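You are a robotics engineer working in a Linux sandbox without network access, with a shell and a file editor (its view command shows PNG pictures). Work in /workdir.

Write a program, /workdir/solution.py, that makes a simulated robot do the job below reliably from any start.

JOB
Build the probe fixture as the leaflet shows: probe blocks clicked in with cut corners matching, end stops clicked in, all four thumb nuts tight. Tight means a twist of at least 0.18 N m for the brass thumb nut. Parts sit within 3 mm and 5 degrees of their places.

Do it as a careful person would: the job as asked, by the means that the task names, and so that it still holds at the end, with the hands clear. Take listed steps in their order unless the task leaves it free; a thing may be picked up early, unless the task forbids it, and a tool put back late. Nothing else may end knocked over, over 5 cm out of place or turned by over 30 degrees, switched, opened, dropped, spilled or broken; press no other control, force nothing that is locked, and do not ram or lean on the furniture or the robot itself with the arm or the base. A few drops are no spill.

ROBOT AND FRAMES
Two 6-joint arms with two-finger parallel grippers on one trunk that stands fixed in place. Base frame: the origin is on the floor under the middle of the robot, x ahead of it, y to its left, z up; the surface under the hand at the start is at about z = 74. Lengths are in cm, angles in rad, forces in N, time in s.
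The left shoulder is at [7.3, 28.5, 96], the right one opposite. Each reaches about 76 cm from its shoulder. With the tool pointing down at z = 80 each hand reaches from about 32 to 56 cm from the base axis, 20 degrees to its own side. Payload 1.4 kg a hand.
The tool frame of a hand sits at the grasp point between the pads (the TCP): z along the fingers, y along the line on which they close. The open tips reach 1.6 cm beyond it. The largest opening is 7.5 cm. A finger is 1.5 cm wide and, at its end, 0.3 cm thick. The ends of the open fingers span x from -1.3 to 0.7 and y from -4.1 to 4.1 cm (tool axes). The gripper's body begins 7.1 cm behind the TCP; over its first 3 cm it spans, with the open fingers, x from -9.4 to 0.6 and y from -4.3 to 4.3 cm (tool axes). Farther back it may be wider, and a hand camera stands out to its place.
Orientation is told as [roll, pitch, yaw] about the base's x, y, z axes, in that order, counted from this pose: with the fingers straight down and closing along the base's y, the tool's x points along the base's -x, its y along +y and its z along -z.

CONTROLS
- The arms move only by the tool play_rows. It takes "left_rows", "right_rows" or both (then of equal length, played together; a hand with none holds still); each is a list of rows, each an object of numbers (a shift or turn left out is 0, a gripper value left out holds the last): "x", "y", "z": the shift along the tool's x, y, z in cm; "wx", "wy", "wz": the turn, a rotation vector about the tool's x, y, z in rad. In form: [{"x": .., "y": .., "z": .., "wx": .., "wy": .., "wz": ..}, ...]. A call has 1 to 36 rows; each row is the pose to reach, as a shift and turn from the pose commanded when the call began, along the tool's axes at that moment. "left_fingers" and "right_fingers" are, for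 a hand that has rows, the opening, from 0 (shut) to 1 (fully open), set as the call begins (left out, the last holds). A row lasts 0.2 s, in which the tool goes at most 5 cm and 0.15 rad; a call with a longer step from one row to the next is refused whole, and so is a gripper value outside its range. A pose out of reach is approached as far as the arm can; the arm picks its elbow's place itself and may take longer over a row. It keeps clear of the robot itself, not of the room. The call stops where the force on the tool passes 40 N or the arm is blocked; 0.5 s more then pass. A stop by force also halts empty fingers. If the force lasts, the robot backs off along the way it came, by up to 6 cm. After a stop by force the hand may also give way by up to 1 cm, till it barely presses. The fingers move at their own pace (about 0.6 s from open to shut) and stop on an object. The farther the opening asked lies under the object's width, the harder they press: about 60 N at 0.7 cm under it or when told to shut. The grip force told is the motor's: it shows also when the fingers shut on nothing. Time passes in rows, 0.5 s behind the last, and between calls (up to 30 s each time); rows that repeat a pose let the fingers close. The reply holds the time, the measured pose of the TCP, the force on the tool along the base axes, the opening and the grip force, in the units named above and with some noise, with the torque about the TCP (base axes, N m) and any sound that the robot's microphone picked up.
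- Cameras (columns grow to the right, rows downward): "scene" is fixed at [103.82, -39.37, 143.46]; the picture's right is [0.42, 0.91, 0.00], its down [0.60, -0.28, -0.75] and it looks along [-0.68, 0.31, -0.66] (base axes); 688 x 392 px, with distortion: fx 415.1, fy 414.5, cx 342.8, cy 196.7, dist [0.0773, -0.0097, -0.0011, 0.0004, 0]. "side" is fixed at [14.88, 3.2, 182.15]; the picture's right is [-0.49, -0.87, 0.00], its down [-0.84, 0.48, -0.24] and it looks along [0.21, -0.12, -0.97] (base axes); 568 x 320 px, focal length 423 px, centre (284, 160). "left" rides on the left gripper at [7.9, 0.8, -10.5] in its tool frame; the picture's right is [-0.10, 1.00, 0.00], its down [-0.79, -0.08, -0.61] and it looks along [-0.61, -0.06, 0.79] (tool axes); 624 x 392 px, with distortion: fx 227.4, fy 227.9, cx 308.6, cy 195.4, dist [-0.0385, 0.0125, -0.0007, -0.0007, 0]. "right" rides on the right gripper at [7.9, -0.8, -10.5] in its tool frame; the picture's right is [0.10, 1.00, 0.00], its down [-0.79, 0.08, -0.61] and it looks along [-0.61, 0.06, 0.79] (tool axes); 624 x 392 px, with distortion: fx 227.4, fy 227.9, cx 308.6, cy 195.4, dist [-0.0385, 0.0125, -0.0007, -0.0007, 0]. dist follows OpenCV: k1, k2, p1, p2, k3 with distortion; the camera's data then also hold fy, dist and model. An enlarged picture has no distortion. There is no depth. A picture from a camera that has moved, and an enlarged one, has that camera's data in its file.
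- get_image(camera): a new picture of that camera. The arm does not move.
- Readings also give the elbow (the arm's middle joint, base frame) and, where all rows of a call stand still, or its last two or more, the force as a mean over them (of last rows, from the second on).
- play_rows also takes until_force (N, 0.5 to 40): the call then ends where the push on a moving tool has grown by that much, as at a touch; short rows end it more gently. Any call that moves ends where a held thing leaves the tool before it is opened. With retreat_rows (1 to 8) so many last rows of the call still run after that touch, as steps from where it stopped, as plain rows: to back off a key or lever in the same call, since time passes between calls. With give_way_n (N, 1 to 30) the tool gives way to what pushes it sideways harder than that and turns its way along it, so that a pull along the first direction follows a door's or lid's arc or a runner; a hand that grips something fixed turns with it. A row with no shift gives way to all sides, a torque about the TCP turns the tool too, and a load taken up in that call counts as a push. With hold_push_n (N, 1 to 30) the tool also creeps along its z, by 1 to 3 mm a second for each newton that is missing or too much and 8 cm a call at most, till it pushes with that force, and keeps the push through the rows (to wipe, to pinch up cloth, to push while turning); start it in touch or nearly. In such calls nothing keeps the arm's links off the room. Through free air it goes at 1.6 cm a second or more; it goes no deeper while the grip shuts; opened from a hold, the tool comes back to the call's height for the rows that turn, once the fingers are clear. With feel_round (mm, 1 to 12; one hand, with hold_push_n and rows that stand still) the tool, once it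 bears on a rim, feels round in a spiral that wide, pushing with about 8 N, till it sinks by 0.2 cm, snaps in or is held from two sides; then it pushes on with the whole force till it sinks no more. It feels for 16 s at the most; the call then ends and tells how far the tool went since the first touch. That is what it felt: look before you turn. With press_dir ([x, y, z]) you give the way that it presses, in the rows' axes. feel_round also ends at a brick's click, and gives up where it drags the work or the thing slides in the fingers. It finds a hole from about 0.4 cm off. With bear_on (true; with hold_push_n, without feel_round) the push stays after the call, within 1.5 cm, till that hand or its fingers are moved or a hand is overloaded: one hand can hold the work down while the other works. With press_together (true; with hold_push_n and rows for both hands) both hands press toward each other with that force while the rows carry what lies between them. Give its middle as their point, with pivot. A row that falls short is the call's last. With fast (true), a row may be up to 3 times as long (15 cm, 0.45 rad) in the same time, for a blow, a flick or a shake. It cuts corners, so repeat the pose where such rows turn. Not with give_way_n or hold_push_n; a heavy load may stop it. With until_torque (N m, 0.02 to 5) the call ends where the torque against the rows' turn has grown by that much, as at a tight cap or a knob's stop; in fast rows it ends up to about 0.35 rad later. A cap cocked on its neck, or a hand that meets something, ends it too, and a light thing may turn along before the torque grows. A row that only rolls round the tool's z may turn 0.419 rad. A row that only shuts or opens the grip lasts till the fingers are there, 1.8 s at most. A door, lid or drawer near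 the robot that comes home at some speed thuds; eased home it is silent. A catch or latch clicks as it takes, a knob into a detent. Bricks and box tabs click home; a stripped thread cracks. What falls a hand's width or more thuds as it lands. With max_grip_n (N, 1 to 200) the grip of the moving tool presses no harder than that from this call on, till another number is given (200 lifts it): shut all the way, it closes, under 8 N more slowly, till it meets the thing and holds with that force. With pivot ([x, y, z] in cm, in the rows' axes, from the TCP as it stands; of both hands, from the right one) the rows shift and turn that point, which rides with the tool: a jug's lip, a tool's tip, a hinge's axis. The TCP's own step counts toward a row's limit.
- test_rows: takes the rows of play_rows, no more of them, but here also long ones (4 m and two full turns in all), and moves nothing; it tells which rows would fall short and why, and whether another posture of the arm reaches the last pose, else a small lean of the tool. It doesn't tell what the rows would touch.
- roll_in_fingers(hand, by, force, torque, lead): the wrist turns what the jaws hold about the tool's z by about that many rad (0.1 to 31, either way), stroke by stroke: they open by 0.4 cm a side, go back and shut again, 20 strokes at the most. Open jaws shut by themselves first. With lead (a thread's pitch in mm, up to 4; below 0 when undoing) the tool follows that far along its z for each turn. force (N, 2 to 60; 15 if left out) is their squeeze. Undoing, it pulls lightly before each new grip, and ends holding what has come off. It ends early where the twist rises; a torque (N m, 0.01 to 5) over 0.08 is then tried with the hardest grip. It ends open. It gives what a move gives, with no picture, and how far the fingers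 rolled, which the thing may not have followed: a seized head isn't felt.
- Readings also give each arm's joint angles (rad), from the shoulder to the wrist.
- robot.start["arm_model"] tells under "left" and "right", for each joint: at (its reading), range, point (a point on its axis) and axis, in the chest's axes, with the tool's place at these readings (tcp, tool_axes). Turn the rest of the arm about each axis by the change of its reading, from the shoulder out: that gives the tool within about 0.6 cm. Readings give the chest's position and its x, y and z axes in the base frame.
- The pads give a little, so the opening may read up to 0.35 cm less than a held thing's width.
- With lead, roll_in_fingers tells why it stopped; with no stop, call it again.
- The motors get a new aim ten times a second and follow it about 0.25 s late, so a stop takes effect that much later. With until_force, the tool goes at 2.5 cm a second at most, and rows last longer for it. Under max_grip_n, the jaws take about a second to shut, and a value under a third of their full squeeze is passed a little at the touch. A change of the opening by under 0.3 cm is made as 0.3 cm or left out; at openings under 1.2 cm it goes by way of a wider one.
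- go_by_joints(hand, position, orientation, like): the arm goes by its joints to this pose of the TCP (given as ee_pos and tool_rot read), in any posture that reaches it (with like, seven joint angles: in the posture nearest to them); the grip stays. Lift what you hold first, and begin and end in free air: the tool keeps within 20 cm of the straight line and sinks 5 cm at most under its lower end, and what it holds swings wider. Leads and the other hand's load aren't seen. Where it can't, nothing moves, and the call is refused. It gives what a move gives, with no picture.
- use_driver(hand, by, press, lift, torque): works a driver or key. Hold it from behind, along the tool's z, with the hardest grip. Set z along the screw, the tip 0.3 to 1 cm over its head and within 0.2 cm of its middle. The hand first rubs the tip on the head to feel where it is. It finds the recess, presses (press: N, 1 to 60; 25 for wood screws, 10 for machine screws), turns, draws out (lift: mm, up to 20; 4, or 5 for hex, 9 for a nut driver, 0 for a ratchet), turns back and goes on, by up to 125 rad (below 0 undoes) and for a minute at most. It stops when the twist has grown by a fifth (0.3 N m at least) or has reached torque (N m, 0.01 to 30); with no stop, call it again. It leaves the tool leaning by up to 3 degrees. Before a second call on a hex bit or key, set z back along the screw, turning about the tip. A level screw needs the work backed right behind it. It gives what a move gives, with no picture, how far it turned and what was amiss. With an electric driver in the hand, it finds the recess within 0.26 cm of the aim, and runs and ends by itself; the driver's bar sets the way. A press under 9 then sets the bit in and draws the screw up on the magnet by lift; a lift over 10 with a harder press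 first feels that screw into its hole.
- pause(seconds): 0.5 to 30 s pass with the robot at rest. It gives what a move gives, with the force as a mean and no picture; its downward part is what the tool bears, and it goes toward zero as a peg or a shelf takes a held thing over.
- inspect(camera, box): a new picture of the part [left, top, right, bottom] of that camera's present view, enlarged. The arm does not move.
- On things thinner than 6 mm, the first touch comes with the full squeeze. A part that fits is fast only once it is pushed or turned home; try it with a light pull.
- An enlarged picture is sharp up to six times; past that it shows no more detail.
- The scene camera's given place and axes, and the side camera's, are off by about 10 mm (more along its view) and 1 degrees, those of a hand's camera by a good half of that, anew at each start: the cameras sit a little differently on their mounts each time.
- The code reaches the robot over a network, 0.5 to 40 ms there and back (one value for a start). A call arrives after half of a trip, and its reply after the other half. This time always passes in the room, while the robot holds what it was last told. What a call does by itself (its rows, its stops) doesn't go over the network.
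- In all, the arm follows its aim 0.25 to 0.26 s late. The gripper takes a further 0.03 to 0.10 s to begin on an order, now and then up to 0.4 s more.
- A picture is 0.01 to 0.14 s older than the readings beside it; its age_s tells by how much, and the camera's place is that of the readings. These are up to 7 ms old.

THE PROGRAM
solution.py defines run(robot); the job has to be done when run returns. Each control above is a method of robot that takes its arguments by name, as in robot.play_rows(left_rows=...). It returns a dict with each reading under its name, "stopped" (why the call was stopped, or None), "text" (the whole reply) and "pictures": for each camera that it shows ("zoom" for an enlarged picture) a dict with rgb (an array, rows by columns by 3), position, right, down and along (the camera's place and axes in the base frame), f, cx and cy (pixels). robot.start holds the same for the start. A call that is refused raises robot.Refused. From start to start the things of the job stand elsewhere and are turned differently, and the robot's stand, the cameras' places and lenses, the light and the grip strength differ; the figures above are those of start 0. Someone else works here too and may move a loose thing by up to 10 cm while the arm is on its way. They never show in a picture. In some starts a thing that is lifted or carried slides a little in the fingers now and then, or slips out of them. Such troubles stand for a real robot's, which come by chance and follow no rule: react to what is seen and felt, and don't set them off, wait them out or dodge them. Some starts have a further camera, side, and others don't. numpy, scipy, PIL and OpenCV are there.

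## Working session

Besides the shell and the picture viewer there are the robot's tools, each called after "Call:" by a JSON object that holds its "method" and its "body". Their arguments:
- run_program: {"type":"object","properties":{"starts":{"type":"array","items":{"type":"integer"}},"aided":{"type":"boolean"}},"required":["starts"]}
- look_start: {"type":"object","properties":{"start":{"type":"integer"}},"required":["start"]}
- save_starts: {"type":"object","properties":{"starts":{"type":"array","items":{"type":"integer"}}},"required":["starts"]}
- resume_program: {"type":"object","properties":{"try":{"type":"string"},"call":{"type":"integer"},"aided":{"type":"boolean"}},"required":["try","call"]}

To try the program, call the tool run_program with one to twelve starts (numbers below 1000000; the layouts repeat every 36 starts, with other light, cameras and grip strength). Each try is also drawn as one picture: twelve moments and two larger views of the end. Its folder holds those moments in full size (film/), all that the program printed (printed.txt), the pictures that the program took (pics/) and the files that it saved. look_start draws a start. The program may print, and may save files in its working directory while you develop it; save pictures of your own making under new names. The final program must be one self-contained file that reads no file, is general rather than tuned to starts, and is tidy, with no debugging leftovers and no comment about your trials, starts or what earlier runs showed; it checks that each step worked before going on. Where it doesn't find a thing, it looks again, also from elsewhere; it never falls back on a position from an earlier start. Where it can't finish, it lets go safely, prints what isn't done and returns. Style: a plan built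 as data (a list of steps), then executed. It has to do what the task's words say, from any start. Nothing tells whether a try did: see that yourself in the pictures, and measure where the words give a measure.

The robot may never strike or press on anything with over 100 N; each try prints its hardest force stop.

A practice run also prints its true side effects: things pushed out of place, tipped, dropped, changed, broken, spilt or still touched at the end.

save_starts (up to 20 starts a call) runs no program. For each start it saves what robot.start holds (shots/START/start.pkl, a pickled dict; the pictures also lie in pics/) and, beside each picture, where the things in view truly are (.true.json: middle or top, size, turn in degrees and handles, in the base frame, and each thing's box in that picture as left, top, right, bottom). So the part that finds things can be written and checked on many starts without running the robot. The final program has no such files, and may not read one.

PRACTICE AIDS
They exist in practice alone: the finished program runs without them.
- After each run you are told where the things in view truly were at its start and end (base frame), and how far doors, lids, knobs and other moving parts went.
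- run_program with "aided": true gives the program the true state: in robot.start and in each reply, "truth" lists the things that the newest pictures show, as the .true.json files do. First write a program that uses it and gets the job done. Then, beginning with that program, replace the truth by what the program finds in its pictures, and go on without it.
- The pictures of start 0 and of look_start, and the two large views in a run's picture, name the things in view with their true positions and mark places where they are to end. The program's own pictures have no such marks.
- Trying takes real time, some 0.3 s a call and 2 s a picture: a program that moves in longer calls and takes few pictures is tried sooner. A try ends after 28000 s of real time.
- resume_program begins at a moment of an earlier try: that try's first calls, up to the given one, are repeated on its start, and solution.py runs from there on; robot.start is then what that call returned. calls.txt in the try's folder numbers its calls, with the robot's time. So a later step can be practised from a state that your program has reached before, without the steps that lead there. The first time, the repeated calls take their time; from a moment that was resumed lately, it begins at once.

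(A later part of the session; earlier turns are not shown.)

```bash
cd /workdir && cat src/h_cell.py
```

```text
# ---------------------------------------------------------------- the cell: both arms and all that is known

CLUTTER = 3.3   # the height of loose parts
TABLE = np.stack(np.meshgrid(np.arange(-23, 28, 2.0), np.arange(-63, 54, 2.0), [1.0]), -1).reshape(-1, 3)
FINE_TABLE = np.stack(np.meshgrid(np.arange(-24, 29, 0.4), np.arange(-64, 54, 0.4), [0.0]), -1)[:, :, 0]
TILE = np.array([0.6, 0.37])    # half the size of a survey picture, in focal lengths


def bump(points, middle, spread):
    return np.exp(-0.5 * (norm(points[..., :2] - np.asarray(middle)[:2]) / spread) ** 2)


class Cell:
    def __init__(self, robot):
        self.rng = np.random.default_rng(0)
        pics = [Picture(straightened(data), camera_pose(data)) for data in robot.start["pictures"].values()]
        board = spot(pics, "board", TABLE_HEIGHT + BOARD_TOP, BOARD_PATTERN, (48, 4), (18, 18), SMALL_TURNS[3:-3])
        from_base = inv(shift(z=TABLE_HEIGHT) @ board)
        self.arms = [Arm(robot, name, from_base) for name in ("left", "right")]
        self.out = list(self.arms)
        self.base = Thing("base", BASE, np.eye(4), marks=BASE_MARKS, fixed=True)
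        self.leaflet = Thing("leaflet", [box(8, 50, 0, 31, (4, 0))], pose(rot_y(LEAFLET_LEAN), (11.5, 0, 0)), False)
        self.clutter = Thing("clutter", [box(60, 130, 0, CLUTTER)], np.eye(4), False)
        self.trunk = Thing("trunk", [box(34, 89, 70, 86.5)], from_base, False)
        self.things = [self.base, self.leaflet, self.trunk,
                       Thing("surroundings", [box(20, 140, 0, 16, (40, 0)), box(90, 10, 0, 80, (0, -72))], np.eye(4), False)]
        self.forget_views()
        self.hints, self.mishaps = [], []

    def forget_views(self):
        self.wides, self.views, self.seen = [], [], np.zeros(len(TABLE))

    def parts(self, kind):
        return [thing for thing in self.things if isinstance(thing, Part) and thing.kind is kind]

    def missing(self, kinds):
        return [kind for kind in kinds if len(self.parts(kind)) < kind.count]

    def others(self, part):
        return [thing for thing in self.things if thing is not part]

    def named(self, name):
        return next((thing for thing in self.things if thing.name == name), None)

    # ---- moving about

    def bring_out(self, arm):
        for other in [other for other in self.out if other is not arm]:
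            self.park(other)
        self.out = [arm]

    def go(self, arm, T, opening=None):
        """Takes an arm over the loose parts to a pose, with the other arm out of its way."""
        self.bring_out(arm)
        arm.correction = np.eye(4)
        way = route(arm, self.others(arm.held) + [self.clutter], T, round(max(arm.width, opening or 0), 1), arm.load)
        if arm.follow(way, 1.0 if arm.held is None else 0.75, opening=opening):
            raise Trouble(f"the {arm.name} arm was stopped on its way")
        if not norm((inv(arm.read) @ arm.aim)[:3, 3]) < 1.5:
            log("RESYNC", six(inv(arm.read) @ arm.aim))
            arm.relax()

    def go_to_best(self, options):
        """Takes an open hand to the best pose that it can get to.  The options hold a worth, an arm and a pose."""
        for option in sorted(options, key=lambda option: -option[0]):
            try:
                self.go(option[1], option[2], MAX_OPENING)
                return option
            except Trouble:
                continue
        raise Trouble("there is no place to look from")

    def park(self, arm):
        T = arm.model.mount @ pose(tool_turn(-arm.side * 0.45), (27, -arm.side * 12, 100 - arm.root[2, 3]))
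        arm.correction = np.eye(4)
        arm.follow(route(arm, self.things + [self.clutter], T, round(arm.width, 1)))
        self.out.remove(arm)

    def free_spots(self, part):
        """A few places on the table, at several distances from the arms, where a part can be rested."""
        points = TABLE * [1, 1, 0.3]
        room = np.min([thing.distance(points) - (0 if thing.name in GROUNDS or isinstance(thing, Part) else 9)
                       for thing in self.others(part)] + [points[:, 0] + 24], 0) - norm(part.kind.corners[:, :2]).max()
        away = np.array([norm((points - arm.model.mount[:3, 3])[:, :2]) for arm in self.arms])
        costs = np.array([np.abs(away[1] - 33), np.abs(away[1] - 44), np.abs(away[0] - 38), np.abs(away.max(0) - 38)])
        costs = costs + 0.05 * norm(points - part.middle) + 2 * np.maximum(6 - room, 0) + np.where(room > 3, 0, np.inf)
        return np.unique(points[costs.argmin(1)[np.isfinite(costs.min(1))]] * [1, 1, 0], axis=0)

    # ---- knowing where the arm and the parts are

    def calibrate(self, arm):
        """Lets an arm learn its camera's place from its fingers, and its joints' errors from the board."""
        self.bring_out(arm)
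        self.wides += calibrate(arm, self.things + [self.clutter], self.rng, 8)[:4]
        for turn in (0.0, 0.5, -0.5, 1.0):
            self.go(arm, arm.model.mount @ pose(tool_turn(turn), (36, -arm.side * 8, 86 - arm.root[2, 3])))
            for opening in (MAX_OPENING, 2.4):
                arm.grip(opening, 2)
                sight_fingers(arm)
            arm.grip(MAX_OPENING)
            if len(arm.model.fingers) >= 2:
                return
        raise Trouble(f"the {arm.name} fingers could not be seen")

    def sight(self, arm):
        """Corrects the arm's pose by the fixed things that its camera shows.  Returns the picture."""
        pic = arm.look()
        if arm.held:
            arm.held.T = arm.tool @ arm.hand
        marked = [thing for thing in self.things if thing.fixed and thing.marks]
        locate(arm, arm.q, pic, marked, self.things)
        pics_out([pic], "sight", [apply(t.T, m[0]) for t in marked for m in t.marks])
        arm.correction = pic.T @ inv(arm.model.tool(arm.q) @ arm.model.eye)
        if arm.held:
            arm.held.T = arm.tool @ arm.hand
        return pic

    def see(self, arm, part, prior, reach, pic=None):
        """Refits a part's pose, within `reach` of where it is taken to be, in a picture.  False if it isn't there."""
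        before = part.T
        if part.kind is PLATES:
            pic = arm.look()
            T, fit = refit(part, [pic], self.things, prior, reach / 2)
            found, fill = fit.matched > 0.55 and fit.count > 60, 1
        else:
            pic = pic or arm.look_at(part.middle)
            T, fit, fill = track(part.kind, pic, part.T, self.others(part), prior, reach)
            found = fill > 0.5 and fit.matched > 0.3
        log("see", part.name, six(inv(before) @ T) * [10, 10, 10, 57, 57, 57], f"m {fit.matched:.2f} n {fit.count} fill {fill:.2f}")
        pics_out([pic], f"see {fit.matched:.2f} {fill:.2f}", [apply(T, s) for s in part.solids])
        if found:
            part.T = T
        return found

    def look_from(self, point, part, steepness, merit):
        """Takes a camera to a free place, near a point, whose direction has the best merit.  Returns the arm."""
        options, probes = [], point + box(1.6, 1.6, -0.5, -0.5)[:4]
        for arm in self.arms:
            tools, q = viewpoints(arm, self.things + [self.clutter], point, 16, 25, self.rng, 1.5, lean=0.6, steepness=steepness)
            if len(tools):
                eyes = (tools @ arm.model.eye)[:, :3, 3]
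                hidden = np.zeros((len(probes), len(eyes)), bool)
                for thing in (thing for thing in self.others(part) if thing.solid):
                    ends, starts = apply(inv(thing.T), eyes), apply(inv(thing.T), probes)
                    for solid in thing.solids:
                        hidden |= [Hull.of(solid).hides(start, ends) for start in starts]
                worth = merit(unit(eyes - point)) - 3 * hidden.mean(0) - 0.25 * np.abs(q - arm.q).max(-1) - (arm not in self.out)
                options += [(worth[k], arm, tools[k]) for k in np.argsort(-worth)[:3]]
        arm = self.go_to_best(options)[1]
        self.sight(arm)
        return arm

    def close_look(self, kinds, point, part=None):
        """Looks at a point from two sides.  Returns the part that is there, if there is one of these kinds."""
        pics, ways = [], [UP]
        for steepness in ((0.7, 0.95), (0.55, 0.9)):
            arm = self.look_from(point, part, steepness, lambda way: 3 * np.minimum(norm(way - ways[-1]), 0.5 * len(ways)))
            pics.append(arm.look_at(point, 9))
            ways.append(unit(arm.camera[:3, 3] - point))
        return identify(kinds, pics, point, self.others(part), 0.36)

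    def examine(self, part):
        """Makes sure of how a loose part lies, and of a block's cut corners."""
        if part.kind is PLATES:
            return
        if not part.sure:
            found = self.close_look(next(kinds for kinds in LOOKS if part.kind in kinds), part.middle, part)
            if not found or found.kind is not part.kind:
                self.lose(part, found)
            if part.keyed:
                found.T = min((found.T, found.T @ pose(rot_z(math.pi))), key=lambda T: -T[:3, 0] @ part.T[:3, 0])
            part.T, part.sure = found.T, True
        if part.kind in BLOCKS and not part.keyed:
            self.read_key(part)

    def read_key(self, part):
        """Turns a block's pose so that its x points to the cut corners."""
        tray, evidence, ways = self.named("tray"), 0.0, [UP]
        pocket = apply(inv(tray.T), part.T[:3, 3]) if tray else np.zeros(3)
        if min(norm(pocket - [8.25, y, 0.8]) for y in TRAY_COLUMNS) < 0.6:
            evidence = part.T[:3, 0] @ tray.T[:3, 0]
        upright = part.T[2, 2] > 0.7
        while abs(evidence) < 0.6 and len(ways) < 4:
            def merit(way):
                local = way @ part.T[:3, :3]
                return 2 * np.abs(local[:, 1]) - 4 * np.abs(local[:, 2] - 0.35 * upright) + np.min([norm(way - w) for w in ways], 0)

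            arm = self.look_from(part.middle, part, (0.3, 0.75 if upright else 1), merit)
            ways.append(unit(arm.camera[:3, 3] - part.middle))
            more = key_evidence(part, arm.look_at(part.middle), self.others(part))
            if more is None:
                self.lose(part)
            evidence += more
            log("key", part.name, ways[-1] @ part.T[:3, :3], round(evidence, 2))
        part.T, part.keyed = part.T @ pose(rot_z(math.pi * (evidence < 0))), True
        log("keyed", part.name, round(yaw_of(part.T) / DEG), part.T[2, :3])

    # ---- searching the table

    def in_view(self, cameras, aims):
        """Which places of the table pictures around these aims would show from these camera poses."""
        c, aims = apply(inv(cameras), TABLE), (inv(cameras) @ np.r_[aims, 1])[..., None, :3]
        xy = c[..., :2] / np.maximum(c[..., 2:], 1.0)
        middle = np.maximum(aims[..., :2] / aims[..., 2:], [-9, TILE[1] - 0.84])
        way = cameras[..., None, :3, 3] - TABLE
        shown = (np.abs(xy - middle) < TILE * 0.88).all(-1) & (xy[..., 1] < -0.13) & (unit(way)[..., 2] > 0.62) & (norm(way) < 44)
        hull, back = Hull.of(self.leaflet.solids[0]), inv(self.leaflet.T)
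        for k in np.ndindex(cameras.shape[:-2]) if self.leaflet.solid else ():
            shown[k][shown[k]] = ~hull.hides(apply(back, cameras[k][:3, 3]), apply(back, TABLE[shown[k]]), 1.0)
        return shown

    def scan(self, likely):
        """Takes a wide and a near view of as many likely places of the table, not seen so far, as it can."""
        wanted, options = likely * 0.3 ** self.seen * ((TABLE[:, 0] < 14) | (np.abs(TABLE[:, 1]) > 18)), []
        for aim in TABLE[self.rng.choice(len(TABLE), 8, p=wanted ** 2 / (wanted ** 2).sum())]:
            for arm in (arm for arm in self.arms if aim[1] * arm.side < 12):
                tools, q = viewpoints(arm, self.things + [self.clutter], aim, 27, 36, self.rng, band=(-0.55, -0.4))
                if len(tools):
                    effort = 5 + np.abs(q[:50] - arm.q).max(-1) + 4 * (arm not in self.out)
                    worth = self.in_view(tools[:50] @ arm.model.eye, aim) @ wanted / effort
                    options.append((worth.max(), arm, tools[worth.argmax()], aim))
        if not options:
            return
        _, arm, _, aim = self.go_to_best(options)
        self.wides.append(self.sight(arm))
        self.seen += self.in_view(arm.camera, aim)
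        c = apply(inv(arm.camera), aim)
        self.views.append(arm.look(apply(arm.camera, 30 * box(*2 * TILE, 1, 1, c[:2] / c[2])), 0))
        pics_out(self.views[-1:], "scan")

    def find_flat(self, thing, height, pattern, middle, span, yaws):
        """Adds a thing that lies flat on the table, if the wide views show it."""
        thing.T = spot(self.wides, "dark", height, pattern, middle, span, yaws)
        thing.T, fit = refit(thing, self.wides, self.things + [thing], prior_of(thing.T, 1.0, 0.005, 0.0003, 0.1), 0.5)
        if fit.matched > 0.5 and fit.count > 150:
            self.things.append(thing)

    def likeliest(self, kinds):
        """The place where the near views best show these kinds' colours with nothing known to account for it."""
        grid = FINE_TABLE + 1.2 * UP
        for thing in (thing for thing in self.things if thing.name in GROUNDS):
            corner = thing.solids[0].max(0)
            over = (np.abs(apply(inv(thing.T), FINE_TABLE)[..., :2]) < corner[:2]).all(-1)
            grid[over, 2] = np.maximum(grid[over, 2], thing.T[2, 3] + corner[2] + 1.2)
        total, count = np.zeros((2,) + grid.shape[:2], np.float32)
        for pic in self.views:
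            uv, grow = pic.project(grid), 0.35 * pic.f / pic.T[2, 3]
            value = np.max([pic.channel(kind.colour.replace("wire", "distant wire")) * (1 - decoys(pic, kind, self.things, grow))
                            for kind in kinds], 0) * (1 - pic.explained)
            seen = pic.inside(uv, 4) & (sample(pic.hidden, uv) == 0) & (pic.depth(grid) > 4)
            total, count = total + sample(value, uv) * seen, count + seen
        heat = cv2.blur(total, (5, 5)) / (cv2.blur(count, (5, 5)) + 0.3)
        log("heat", kinds[0].name, round(float(heat.max()), 2), grid[np.unravel_index(heat.argmax(), heat.shape)])
        return grid[np.unravel_index(heat.argmax(), heat.shape)] if heat.max() > 0.3 else None

    def gather(self):
        """Adds the things that the views show and that aren't known yet."""
        if not self.named("tray"):
            self.find_flat(Thing("tray", TRAY, marks=TRAY_MARKS, fixed=True), TRAY_TOP, TRAY_PATTERN, (0, -28), (12, 12), SMALL_TURNS)
        if self.missing([PLATES]):
            self.find_flat(Part(PLATES.name, PLATE, marks=PLATE_MARKS, kind=PLATES), PLATE_TOP, PLATE_PATTERN,
                           (-2, 32), (20, 20), np.arange(0, 180, 5) * DEG)
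        for kinds in LOOKS:
            for _ in range(14):
                point = self.likeliest(kinds) if self.missing(kinds) else None
                if point is None:
                    break
                pics = [pic for pic in self.views if pic.inside(pic.project(point), 2 * pic.f / pic.T[2, 3])
                        and not sample(pic.hidden, pic.project(point[None]))[0]]
                pics = [pic.closeup(point, 8) for pic in sorted(pics, key=lambda pic: norm(pic.T[:3, 3] - point))[:2]]
                part = (identify(kinds, pics, point, self.things, 0.5) if pics else None) or self.close_look(kinds, point)
                if part and all(norm(part.middle - other.middle) > 1.2 for kind in kinds for other in self.parts(kind)):
                    self.things.append(part)
                for pic in self.views:
                    pic.paint([point + box(1.6, 1.6, -0.6, 0.6)] + (part.placed() if part else []), 0.35 * pic.f / pic.T[2, 3], pic.explained)

    def search(self, kinds, scans):
        """Looks over the table, first around the hints, till no part of these kinds is missing."""
        x, y = TABLE[:, 0], TABLE[:, 1]
        likely = 0.05 + ((y > -54) & (y < 16)) * any(kind is not PLATES for kind in kinds) \
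            + 0.7 * ((y > 20) & (y < 44) & (np.abs(x) < 14)) * (PLATES in kinds) + sum(6 * bump(TABLE, hint, 6) for hint in self.hints)
        for _ in range(scans):
            if not self.missing(kinds):
                self.hints = []
                return
            self.scan(likely)
            if self.leaflet.solid:
                self.gather()

    def survey(self):
        """Calibrates both arms, then finds the leaflet's stand, the tray and all the parts."""
        left, right = self.arms
        self.calibrate(left)
        right.model.told_mount = left.model.mount @ inv(left.root) @ right.root
        right.model.learn()
        self.calibrate(right)
        self.trunk.T = right.model.mount @ inv(right.root)
        kinds = BLOCKS + [SPRINGS, NUTS, STOPS, PLATES]
        self.search(kinds, 8)
        self.leaflet.solids, self.leaflet.T, self.leaflet.solid = [LEAFLET], find_leaflet(self.wides), True
        log("leaflet", self.leaflet.T[:3, 3], yaw_of(self.leaflet.T) / DEG)
        self.gather()
        self.search(kinds, 14)

    def lose(self, part, found=None):
        """Gives up what is known of a part, so that it is sought again."""
        self.things = self.others(part) + [found] * (found is not None)
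        self.hints.append(part.middle)
        self.forget_views()
        raise Trouble(f"the {part.name} is not where it was")

    def loose(self, kind):
        """The parts of a kind that are still to be fitted, sought if none is known that promises to be taken."""
        if all(part.fixed or part.failures > 2 for part in self.parts(kind)):
            self.search([kind], 16)
        parts = [part for part in self.parts(kind) if not part.fixed]
        if not parts:
            raise Trouble(f"no {kind.name} was found")
        return parts
```

```bash
cd /workdir && cat src/j_skills.py src/k_plan.py
```

```text
# ---------------------------------------------------------------- taking, carrying and fitting parts

PECKS = 0.13 * np.array([(0, 0), (0, 0), (1, 0), (-1, 0), (0, 1), (0, -1), (1.3, 1.3), (-1.3, -1.3), (1.3, -1.3), (-1.3, 1.3)])
THREAD_PITCH, THREAD_LENGTH = 0.125, 0.8
TIGHT_TWIST = 0.28      # N m, with a margin over what the job asks for


def squeezed(kind, hand):
    """A part's pose in the tool's frame once the pads have lined it up."""
    middle, across = apply(hand, kind.middle), hand[1, :3]
    face = unit(across * [1, 1, 0]) if kind.round and abs(across[2]) < 0.7 else np.round(across / np.abs(across).max() * 0.5001)
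    R = turn_between(hand[:3, :3] @ face, [0, 1, 0]) @ hand[:3, :3]
    return pose(R, middle * [1, 0, 1] - R @ kind.middle)


def check_hold(cell, arm):
    """Makes sure that the arm still has its part, and sees if it has slid.  False if the picture leaves a doubt."""
    part, kind = arm.held, arm.held.kind
    part.T = arm.tool @ arm.hand
    if arm.width < 0.5:
        arm.held = None
        cell.lose(part)
    middle, pic = part.middle, None
    if kind is not PLATES:
        pic = arm.look_at(middle)
        if arm.grip_view and displacement(arm.grip_view, pic, [apply(arm.grip_view.T @ inv(pic.T), solid) for solid in part.placed()]) < 0.08:
            return True
    R = np.kron(np.eye(2), arm.hand[:3, :3])
    seen = cell.see(arm, part, R.T @ np.diag(1 / np.square([0.3, 0.03, 0.3, 0.005, 0.03, 0.005])) @ R, 0.8, pic)
    if norm(part.middle - middle) >= kind.blur:
        log("SLID", six(inv(arm.tool) @ part.T @ inv(arm.hand)) * [10, 10, 10, 57, 57, 57])
        arm.hand, pic = inv(arm.tool) @ part.T, pic and arm.look_at(part.middle)
    part.T, arm.grip_view = arm.tool @ arm.hand, pic
    return seen


def grasp(cell, part, move):
    """Closes the fingers on a part."""
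    arm, kind = move.arm, part.kind
    log("pick", part.name, arm.name, f"cost {move.cost:.1f} open {move.opening:.1f} lean {math.degrees(math.acos(-(move.start @ move.hold)[2, 2])):.0f}", "rest", None if move.rest is None else six(move.rest))
    cell.mishaps.append((arm, move.start @ move.hold))
    cell.go(arm, shift(z=HOVER) @ move.start @ move.hold, move.opening)
    cell.sight(arm)
    part.T, part.sure = move.start, False
    if not cell.see(arm, part, prior_of(part.T, 0.5, 0.12, 0.01, 0.04), 1.2):
        if kind is PLATES:
            cell.lose(part)
        raise Trouble(f"the {part.name} doesn't lie as it did")
    if norm(part.middle - apply(move.start, kind.middle)) > 1.2:
        raise Trouble(f"the {part.name} has been moved")
    T = part.T @ move.hold
    arm.follow(arm.line(shift(z=3.0) @ T), 0.6)
    for height in (2.0, 1.0, 0.0, 0.0, 0.0):
        miss = arm.step_to(shift(z=height) @ T)
        if not height and (norm(miss * [1, 1, 0.6]) < 0.12 or miss[2] > 0.7):
            break
    log("down", miss * 10)
    if norm(miss) > 0.5:
        raise Trouble(f"the fingers didn't get down round the {part.name}")
    hand = inv(arm.tool) @ part.T
    arm.grip(0, max_grip_n=kind.grip)
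    log("gripped", arm.width, move.width, arm.miss(T) * 10)
    if not -0.3 < arm.width - move.width < 0.25:
        arm.grip(move.opening)
        raise Trouble(f"the fingers didn't close on the {part.name} properly")
    hand[:3, 3] = (hand[:3, 3] + (inv(arm.tool) @ part.T)[:3, 3]) / 2
    arm.held, arm.hand, arm.grip_view = part, squeezed(kind, hand), None
    cell.forget_views()
    cell.hints = [part.middle]


def pick(cell, part, move):
    grasp(cell, part, move)
    move.arm.rise(HOVER, 0.4)
    if not check_hold(cell, move.arm):
        raise Trouble(f"the {part.name} doesn't sit in the fingers as it should")
    cell.mishaps.pop()


def let_go(arm, room):
    """Opens the fingers by so much and lifts the hand clear."""
    arm.held.T, arm.held = arm.tool @ arm.hand, None
    arm.grip(arm.width + room)
    arm.rise(HOVER + 0.5, 0.5)


def put_down(cell, arm, rest):
    """Rests the part on the table."""
    part, kind = arm.held, arm.held.kind
    cell.go(arm, shift(z=HOVER) @ rest @ inv(arm.hand))
    cell.sight(arm)
    if arm.width < 0.5:
        check_hold(cell, arm)
    arm.follow(arm.line(shift(z=-0.25) @ rest @ inv(arm.hand)), 0.35)
    arm.push(0.5)
    let_go(arm, WIDE)
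    settled = levelled(rest, resting_side(rest)[0])
    part.T, part.sure = rested(kind, settled[:3, :3], part.middle * [1, 1, 0]), False


def set_aside(cell, arm):
    """Rests the part wherever and however that is easiest."""
    kind = arm.held.kind
    sides = [np.eye(3)] + [R(k * math.pi / 2) for R in (rot_x, rot_y) for k in (1, -1) if kind is not PLATES]
    turns = np.array(ALL_ROUND) @ np.array(sides + [(arm.tool @ arm.hand)[:3, :3]])[:, None]
    rests = rested(kind, turns[:, None], cell.free_spots(arm.held)[:, None])
    tools = rests @ inv(arm.hand)
    costs = reach_costs(arm, tools) + 20 * ramp(clearance([], tools, 2.0), 0.2, -1.0) + 2 * (np.arange(len(turns)) > 0)[:, None, None]
    if not np.isfinite(costs).any():
        raise Trouble(f"there is no place to put the {kind.name} down")
    put_down(cell, arm, rests[np.unravel_index(costs.argmin(), costs.shape)])


def fetch(cell, kind, goal, sweep):
    """Brings a loose part of a kind into a hand, held so that it can go to the goal.  Returns the arm."""
    def shun(arm, tools):
        return sum(3 * bump(tools[..., :3, 3], T[:3, 3], 1.5) * ramp(np.einsum("...ij,ij", tools[..., :3, :3], T[:3, :3]), 2.6, 3)
                   for who, T in cell.mishaps if who is arm) + np.zeros(tools.shape[:-2])

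    parts = sorted(cell.loose(kind), key=lambda part: (part.failures, not part.sure, norm(part.middle - goal[:3, 3])))
    for part in parts:
        part.failures += 1
        for _ in range(5):
            cell.examine(part)
            move = plan_move(cell.arms, part, kind.copies(goal)[:24], sweep, cell.things,
                             [] if kind is PLATES else cell.free_spots(part), shun)
            if not np.isfinite(move.cost):
                log("no grasp", part.name, part.middle)
                break
            pick(cell, part, move)
            if move.rest is None:
                return move.arm
            put_down(cell, move.arm, move.rest)
    raise Trouble(f"no way was found to take a {kind.name} to its place")


def choose_goal(cell, arm, goal):
    """The best of the poses that leave the held part as it is at the goal, and the room to open the fingers there."""
    kind = arm.held.kind
    goals = kind.copies(goal)
    tools = goals @ inv(arm.hand)
    gaps = np.array([clearance(cell.others(arm.held), tools, round(arm.width + more, 1), cap=0.4) for more in (0.1, NARROW, WIDE)])
    costs = reach_costs(arm, tools, 0.015) + 10 * ramp(gaps[1], 0.4, -0.6) + 0.2 * np.nan_to_num(np.abs(arm.joints(tools) - arm.q).max(-1))
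    best = costs.argmin()
    log("goal", round(costs[best], 1), gaps[:, best], f"lean {math.degrees(math.acos(-tools[best, 2, 2])):.0f} slack {arm.slack(arm.joints(tools[best])):.2f}")
    if not np.isfinite(costs[best]) or gaps[0, best] < -0.25:
        raise Trouble(f"the {kind.name} can't be fitted the way it is held")
    return goals[best], WIDE if gaps[2, best] > 0.3 else NARROW if gaps[1, best] > 0.05 else 0.45


def offset(arm, goal):
    """The held part's shift from the goal."""
    return (arm.tool @ arm.hand)[:3, 3] - goal[:3, 3]


def touch_down(cell, arm, goal, mouth, nudge, force):
    """Lines the held part up just over the mouth of its place, so high above the goal, and lowers it onto that."""
    def over(height):
        return shift(*nudge, mouth + height) @ goal @ inv(arm.hand)

    arm.follow(arm.line(over(1.6)), 0.5)
    arm.step_to(over(1.0), arm.hand[:3, 3])
    cell.sight(arm)
    check_hold(cell, arm)
    for _ in range(3):
        if norm(arm.step_to(over(0.45), arm.hand[:3, 3])[:2]) < 0.12:
            break
    log("above", six(inv(goal) @ arm.tool @ arm.hand)[3:] * 57, offset(arm, goal) * 10)
    arm.step_to(over(-0.35), arm.hand[:3, 3])
    arm.push(force)
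    log("touched", nudge * 10, offset(arm, goal) * 10)


def carry(cell, arm, goal, mouth):
    """Takes the held part to high over the goal and looks at both."""
    cell.go(arm, shift(z=max(HOVER, mouth + 1.8)) @ goal @ inv(arm.hand))
    cell.sight(arm)
    if not check_hold(cell, arm):
        raise Trouble(f"the {arm.held.name} doesn't sit in the fingers as it should")


def enter(cell, arm, goal, mouth, depth, force, nudges):
    """Feeds the held part into the mouth of its place.  Returns whether it went in by that depth."""
    for nudge in nudges:
        touch_down(cell, arm, goal, mouth, nudge, force)
        if offset(arm, goal)[2] < mouth - depth:
            return True
        arm.push(0)
    return False


def holds_fast(arm):
    """Whether what the fingers hold resists a light pull."""
    start = arm.tool
    arm.rise(0.9, 0.3)
    risen = arm.tool[2, 3] - start[2, 3]
    log("pull", round(risen, 2))
    if risen < 0.4:
        arm.push(0)
    return risen < 0.4


def confirm(cell, arm, part, goal, across, upward):
    """Looks whether a part that has been let go sits at the goal, and if so takes it as fitted."""
    part.T, part.sure = goal, False
    cell.sight(arm)
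    found = cell.see(arm, part, prior_of(goal, 0.3, 0.25, 0.03, 0.05), 0.6)
    away = part.T[:3, 3] - goal[:3, 3]
    if not found or norm(away[:2]) > across or abs(away[2]) > upward or tilt_of(inv(goal) @ part.T) > 5 * DEG:
        raise Trouble(f"the {part.name} doesn't sit in its place")
    part.fixed, cell.hints = True, []


def press(arm):
    """Pushes the held part down harder and harder till it clicks; if no click is heard, feels whether it sits fast."""
    for force in (7, 12, 17, 21, 25, 29, 32, 35):
        if arm.latched or arm.push(force):
            break
        log("press", force, arm.tool[:3, 3], arm.force)
    for force in (min(arm.pushing, 6), 1.5, 0.5):
        arm.push(force)
    arm.latched = arm.latched or holds_fast(arm)


def click_in(cell, kind, goal):
    """Sets a block or an end stop into its socket and presses it home."""
    arm = fetch(cell, kind, goal, 0)
    part, mouth = arm.held, 0.6
    goal, room = choose_goal(cell, arm, goal)
    carry(cell, arm, goal, mouth)
    arm.latched = False
    if not enter(cell, arm, goal, mouth, 0.2, 3.5, PECKS[:6] if kind in BLOCKS else PECKS):
        if kind in BLOCKS and part.failures % 2:
            arm.hand, arm.grip_view = arm.hand @ pose(rot_z(math.pi)), None
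        raise Trouble(f"the {kind.name} doesn't go into its socket")
    for tries_left in (2, 1, 0):
        press(arm)
        if not arm.latched:
            arm.follow(arm.line(goal @ inv(arm.hand)), 0.25)
        let_go(arm, room)
        if arm.latched:
            break
        if not tries_left:
            raise Trouble(f"the {kind.name} didn't click in")
        part.T = shift(z=0.15) @ goal
        move = plan_press(cell.arms, part, cell.others(part))
        arm, room = move.arm, move.opening - move.width
        arm.latched = False
        grasp(cell, part, move)
    confirm(cell, arm, part, goal, 0.3, 0.35)
    part.T, part.marks = goal, [(BLOCK[1], kind.colour, {})] * (kind in BLOCKS)


def slip_over(cell, kind, goal):
    """Lowers a spring over its post, or the plate over all four."""
    arm = fetch(cell, kind, goal, 0)
    part, mouth = arm.held, POST_TOP - goal[2, 3]
    goal, room = choose_goal(cell, arm, goal)
    carry(cell, arm, goal, mouth)
    if not enter(cell, arm, goal, mouth, 0.35, 1.5 + kind.weight, PECKS):
        raise Trouble(f"the {kind.name} doesn't go over the posts")
    for _ in range(3):
        arm.follow(arm.line(goal @ inv(arm.hand)), 0.4)
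        arm.push(1.5 + kind.weight)
        log("lowered", offset(arm, goal) * 10)
        if offset(arm, goal)[2] < 0.35:
            break
    let_go(arm, room)
    confirm(cell, arm, part, goal, 0.35, 0.5 if kind is SPRINGS else 0.3)
    if kind is SPRINGS:
        part.T = goal


def widest_arc(cell, arm, nut, holds, place):
    """The hold that lets the arm turn a nut the farthest in one stroke, and the nut's poses along that stroke."""
    poses = pose(rot_z(-np.arange(48) * 7.5 * DEG), place)
    tools = poses @ holds[:, None]
    good = (arm.slack(arm.joints(tools)) > 0.08) & (arm.slack(arm.joints(shift(z=HOVER) @ tools)) > 0.02)
    if good.any():
        good[good] = clearance(cell.others(nut), tools[good], 3.8, cap=0.5) > 0.3
    runs = np.cumprod([np.roll(good, -k, 1) for k in range(36)], 0).sum(0)
    worth = runs * (1 - 0.8 * np.arccos(np.clip(-tools[..., 2, 2], -1, 1)) ** 2)
    k, first = np.unravel_index(worth.argmax(), worth.shape)
    return holds[k], poses[(first + np.arange(runs[k, first])) % len(poses)]


def start_nut(cell, goal):
    """Sets a nut on its post and turns it till the thread has caught.  Returns the nut."""
    arm = fetch(cell, NUTS, goal, 5)
    nut, mouth = arm.held, THREAD_LENGTH + 0.1
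    _, poses = widest_arc(cell, arm, nut, inv(arm.hand)[None], goal[:3, 3])
    log("arc", len(poses))
    if len(poses) < 6:
        raise Trouble("the nut can't be turned the way it is held")
    poses = poses[max(len(poses) - 20, 0) // 2:][:20]
    carry(cell, arm, poses[0], mouth)
    for nudge in PECKS:
        touch_down(cell, arm, poses[0], mouth, nudge, 2.5)
        height = offset(arm, goal)[2]
        arm.follow(arm.joints(shift(z=height) @ poses @ inv(arm.hand)), push=2.5)
        log("first stroke", offset(arm, goal) * 10)
        arm.push(0)
        if holds_fast(arm):
            let_go(arm, NARROW + 0.5)
            nut.T = shift(z=THREAD_LENGTH - 0.05) @ goal
            return nut
        arm.follow(arm.joints(shift(z=mouth + 0.8) @ poses[::-1] @ inv(arm.hand)))
    raise Trouble("the nut doesn't catch on its thread")


def run_down(cell, nut, goal):
    """Turns a nut that sits on its thread, stroke by stroke, till the twist shows that it is tight."""
    holds = Holds.of(NUTS)
    holds = holds.tools[np.abs(holds.pitches) < 50 * DEG, 0]
    options = [(arm, *widest_arc(cell, arm, nut, holds, goal[:3, 3])) for arm in cell.arms]
    arm, hold, poses = max(options, key=lambda option: len(option[2]) * (1.4 if option[0] in cell.out else 1))
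    if len(poses) < 6:
        raise Trouble("the nut can't be reached for turning")
    log("run down", arm.name, len(poses), f"lean {math.degrees(math.acos(-hold[2, 2])):.0f}")
    opening, advance = 3.8, THREAD_PITCH * (len(poses) - 1) / len(PITCHES)
    cell.go(arm, shift(z=HOVER) @ poses[0] @ hold, opening)
    cell.sight(arm)
    if not cell.see(arm, nut, prior_of(nut.T, 0.1, 0.3, 0.03, 0.01), 0.6) or norm((nut.T - goal)[:2, 3]) > 0.3:
        raise Trouble("the nut is not on its post")
    height = np.clip(nut.T[2, 3] - goal[2, 3], 0, THREAD_LENGTH)
    arm.follow(arm.line(shift(z=height) @ poses[0] @ hold), 0.5)
    for stroke in range(int((height + 0.35) / advance) + 2):
        way = arm.joints(shift(z=height) @ poses @ hold)
        if stroke:
            arm.follow(way[::-1])
        if norm(arm.miss(shift(z=height) @ poses[0] @ hold) * [1, 1, 0.5]) > 0.12:
            arm.step_to(shift(z=height) @ poses[0] @ hold)
        arm.grip(0, max_grip_n=NUTS.grip)
        if arm.width < 2.0:
            raise Trouble("the nut is not on its post")
        arm.push(0)
        stopped = arm.follow(way, until_torque=TIGHT_TWIST)
        log("stroke", stroke, round(height, 2), stopped, arm.miss(shift(z=height) @ poses[-1] @ hold) * 10, (inverse(arm.aim, arm.side) - arm.q) / DEG, arm.reply[arm.name + "_wrist_torque"])
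        height = max(height - advance, 0)
        arm.grip(opening)
        if stopped:
            arm.rise(HOVER)
            confirm(cell, arm, nut, goal, 0.3, 0.2)
            return
    raise Trouble("the nut doesn't get tight")


def screw_on(cell, kind, goal):
    """Starts a nut on its post, unless one is there already, and tightens it."""
    started = [nut for nut in cell.parts(kind) if norm((nut.T - goal)[:2, 3]) < 0.3 and nut.T[2, 2] > 0.98 and nut.T[2, 3] < POST_TOP]
    nut = started[0] if started else start_nut(cell, goal)
    run_down(cell, nut, goal)
    nut.T = goal


# ---------------------------------------------------------------- the plan

@dataclass
class Step:
    task: str
    skill: callable
    kind: Kind
    carrier: str        # the thing that takes the part
    place: tuple        # the part's place on it


SIDES = {(True, True): "far left", (True, False): "far right", (False, True): "near left", (False, False): "near right"}


def corner(at):
    return SIDES[at[0] > 0, at[1] > 0]


PLAN = ([Step(f"click in the {kind.name}", click_in, kind, "base", (*at, BOARD_TOP + 0.1)) for kind, at in zip(BLOCKS, SOCKETS)]
        + [Step(f"put a spring on the {corner(at)} post", slip_over, SPRINGS, "base", (*at, BOARD_TOP)) for at in POSTS]
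        + [Step("lay the floating plate on the springs", slip_over, PLATES, "base", (0, 0, BOARD_TOP + 2.6))]
        + [Step(f"tighten a thumb nut on the {corner(at)} post", screw_on, NUTS, "base", (*at, BOARD_TOP + 2.6 + PLATE_TOP))
           for at in POSTS]
        + [Step(f"click in end stop {k + 1}", click_in, STOPS, PLATES.name, (*at, PLATE_TOP + 0.1)) for k, at in enumerate(POCKETS)])
ATTEMPTS = 8


def clear_hands(cell):
    """Lifts the working hand away and puts down what it holds."""
    for arm in list(cell.out):
        arm.push(0)
        if not arm.held and arm.reply[arm.name + "_gripper_force"] > 3:
            arm.grip(arm.width + NARROW)
        arm.rise(max(POST_TOP + 2 - arm.tool[2, 3], 1.5), 0.5)
        if arm.held:
            set_aside(cell, arm)


def carry_out(cell, step):
    """Tries a step till it has worked.  Returns what stood in its way if it never did."""
    trouble = None
    for _ in range(ATTEMPTS):
        try:
            if trouble:
                clear_hands(cell)
            step.skill(cell, step.kind, cell.named(step.carrier).T @ shift(*step.place))
            return None
        except (Trouble, cell.arms[0].robot.Refused) as error:
            log("TROUBLE", step.task, "-", error)
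            trouble = error
    return trouble


def withdraw(cell):
    """Leaves both hands empty and clear of the work."""
    for action in (lambda: clear_hands(cell), lambda: [cell.park(arm) for arm in list(cell.out)]):
        try:
            action()
        except (Trouble, cell.arms[0].robot.Refused) as error:
            print("While withdrawing:", error)


def run(robot):
    cell, left = Cell(robot), list(PLAN)
    try:
        cell.survey()
        checkpoint(cell, 0)
        while left:
            trouble = carry_out(cell, left[0])
            if trouble:
                raise trouble
            log("DONE", left[0].task)
            left.pop(0)
            checkpoint(cell, len(PLAN) - len(left))
    except (Trouble, robot.Refused) as error:
        print(f"Gave up: {error}. Not done: " + "; ".join(step.task for step in left) + ".")
    else:
        print("The probe fixture is built.")
    withdraw(cell)
```

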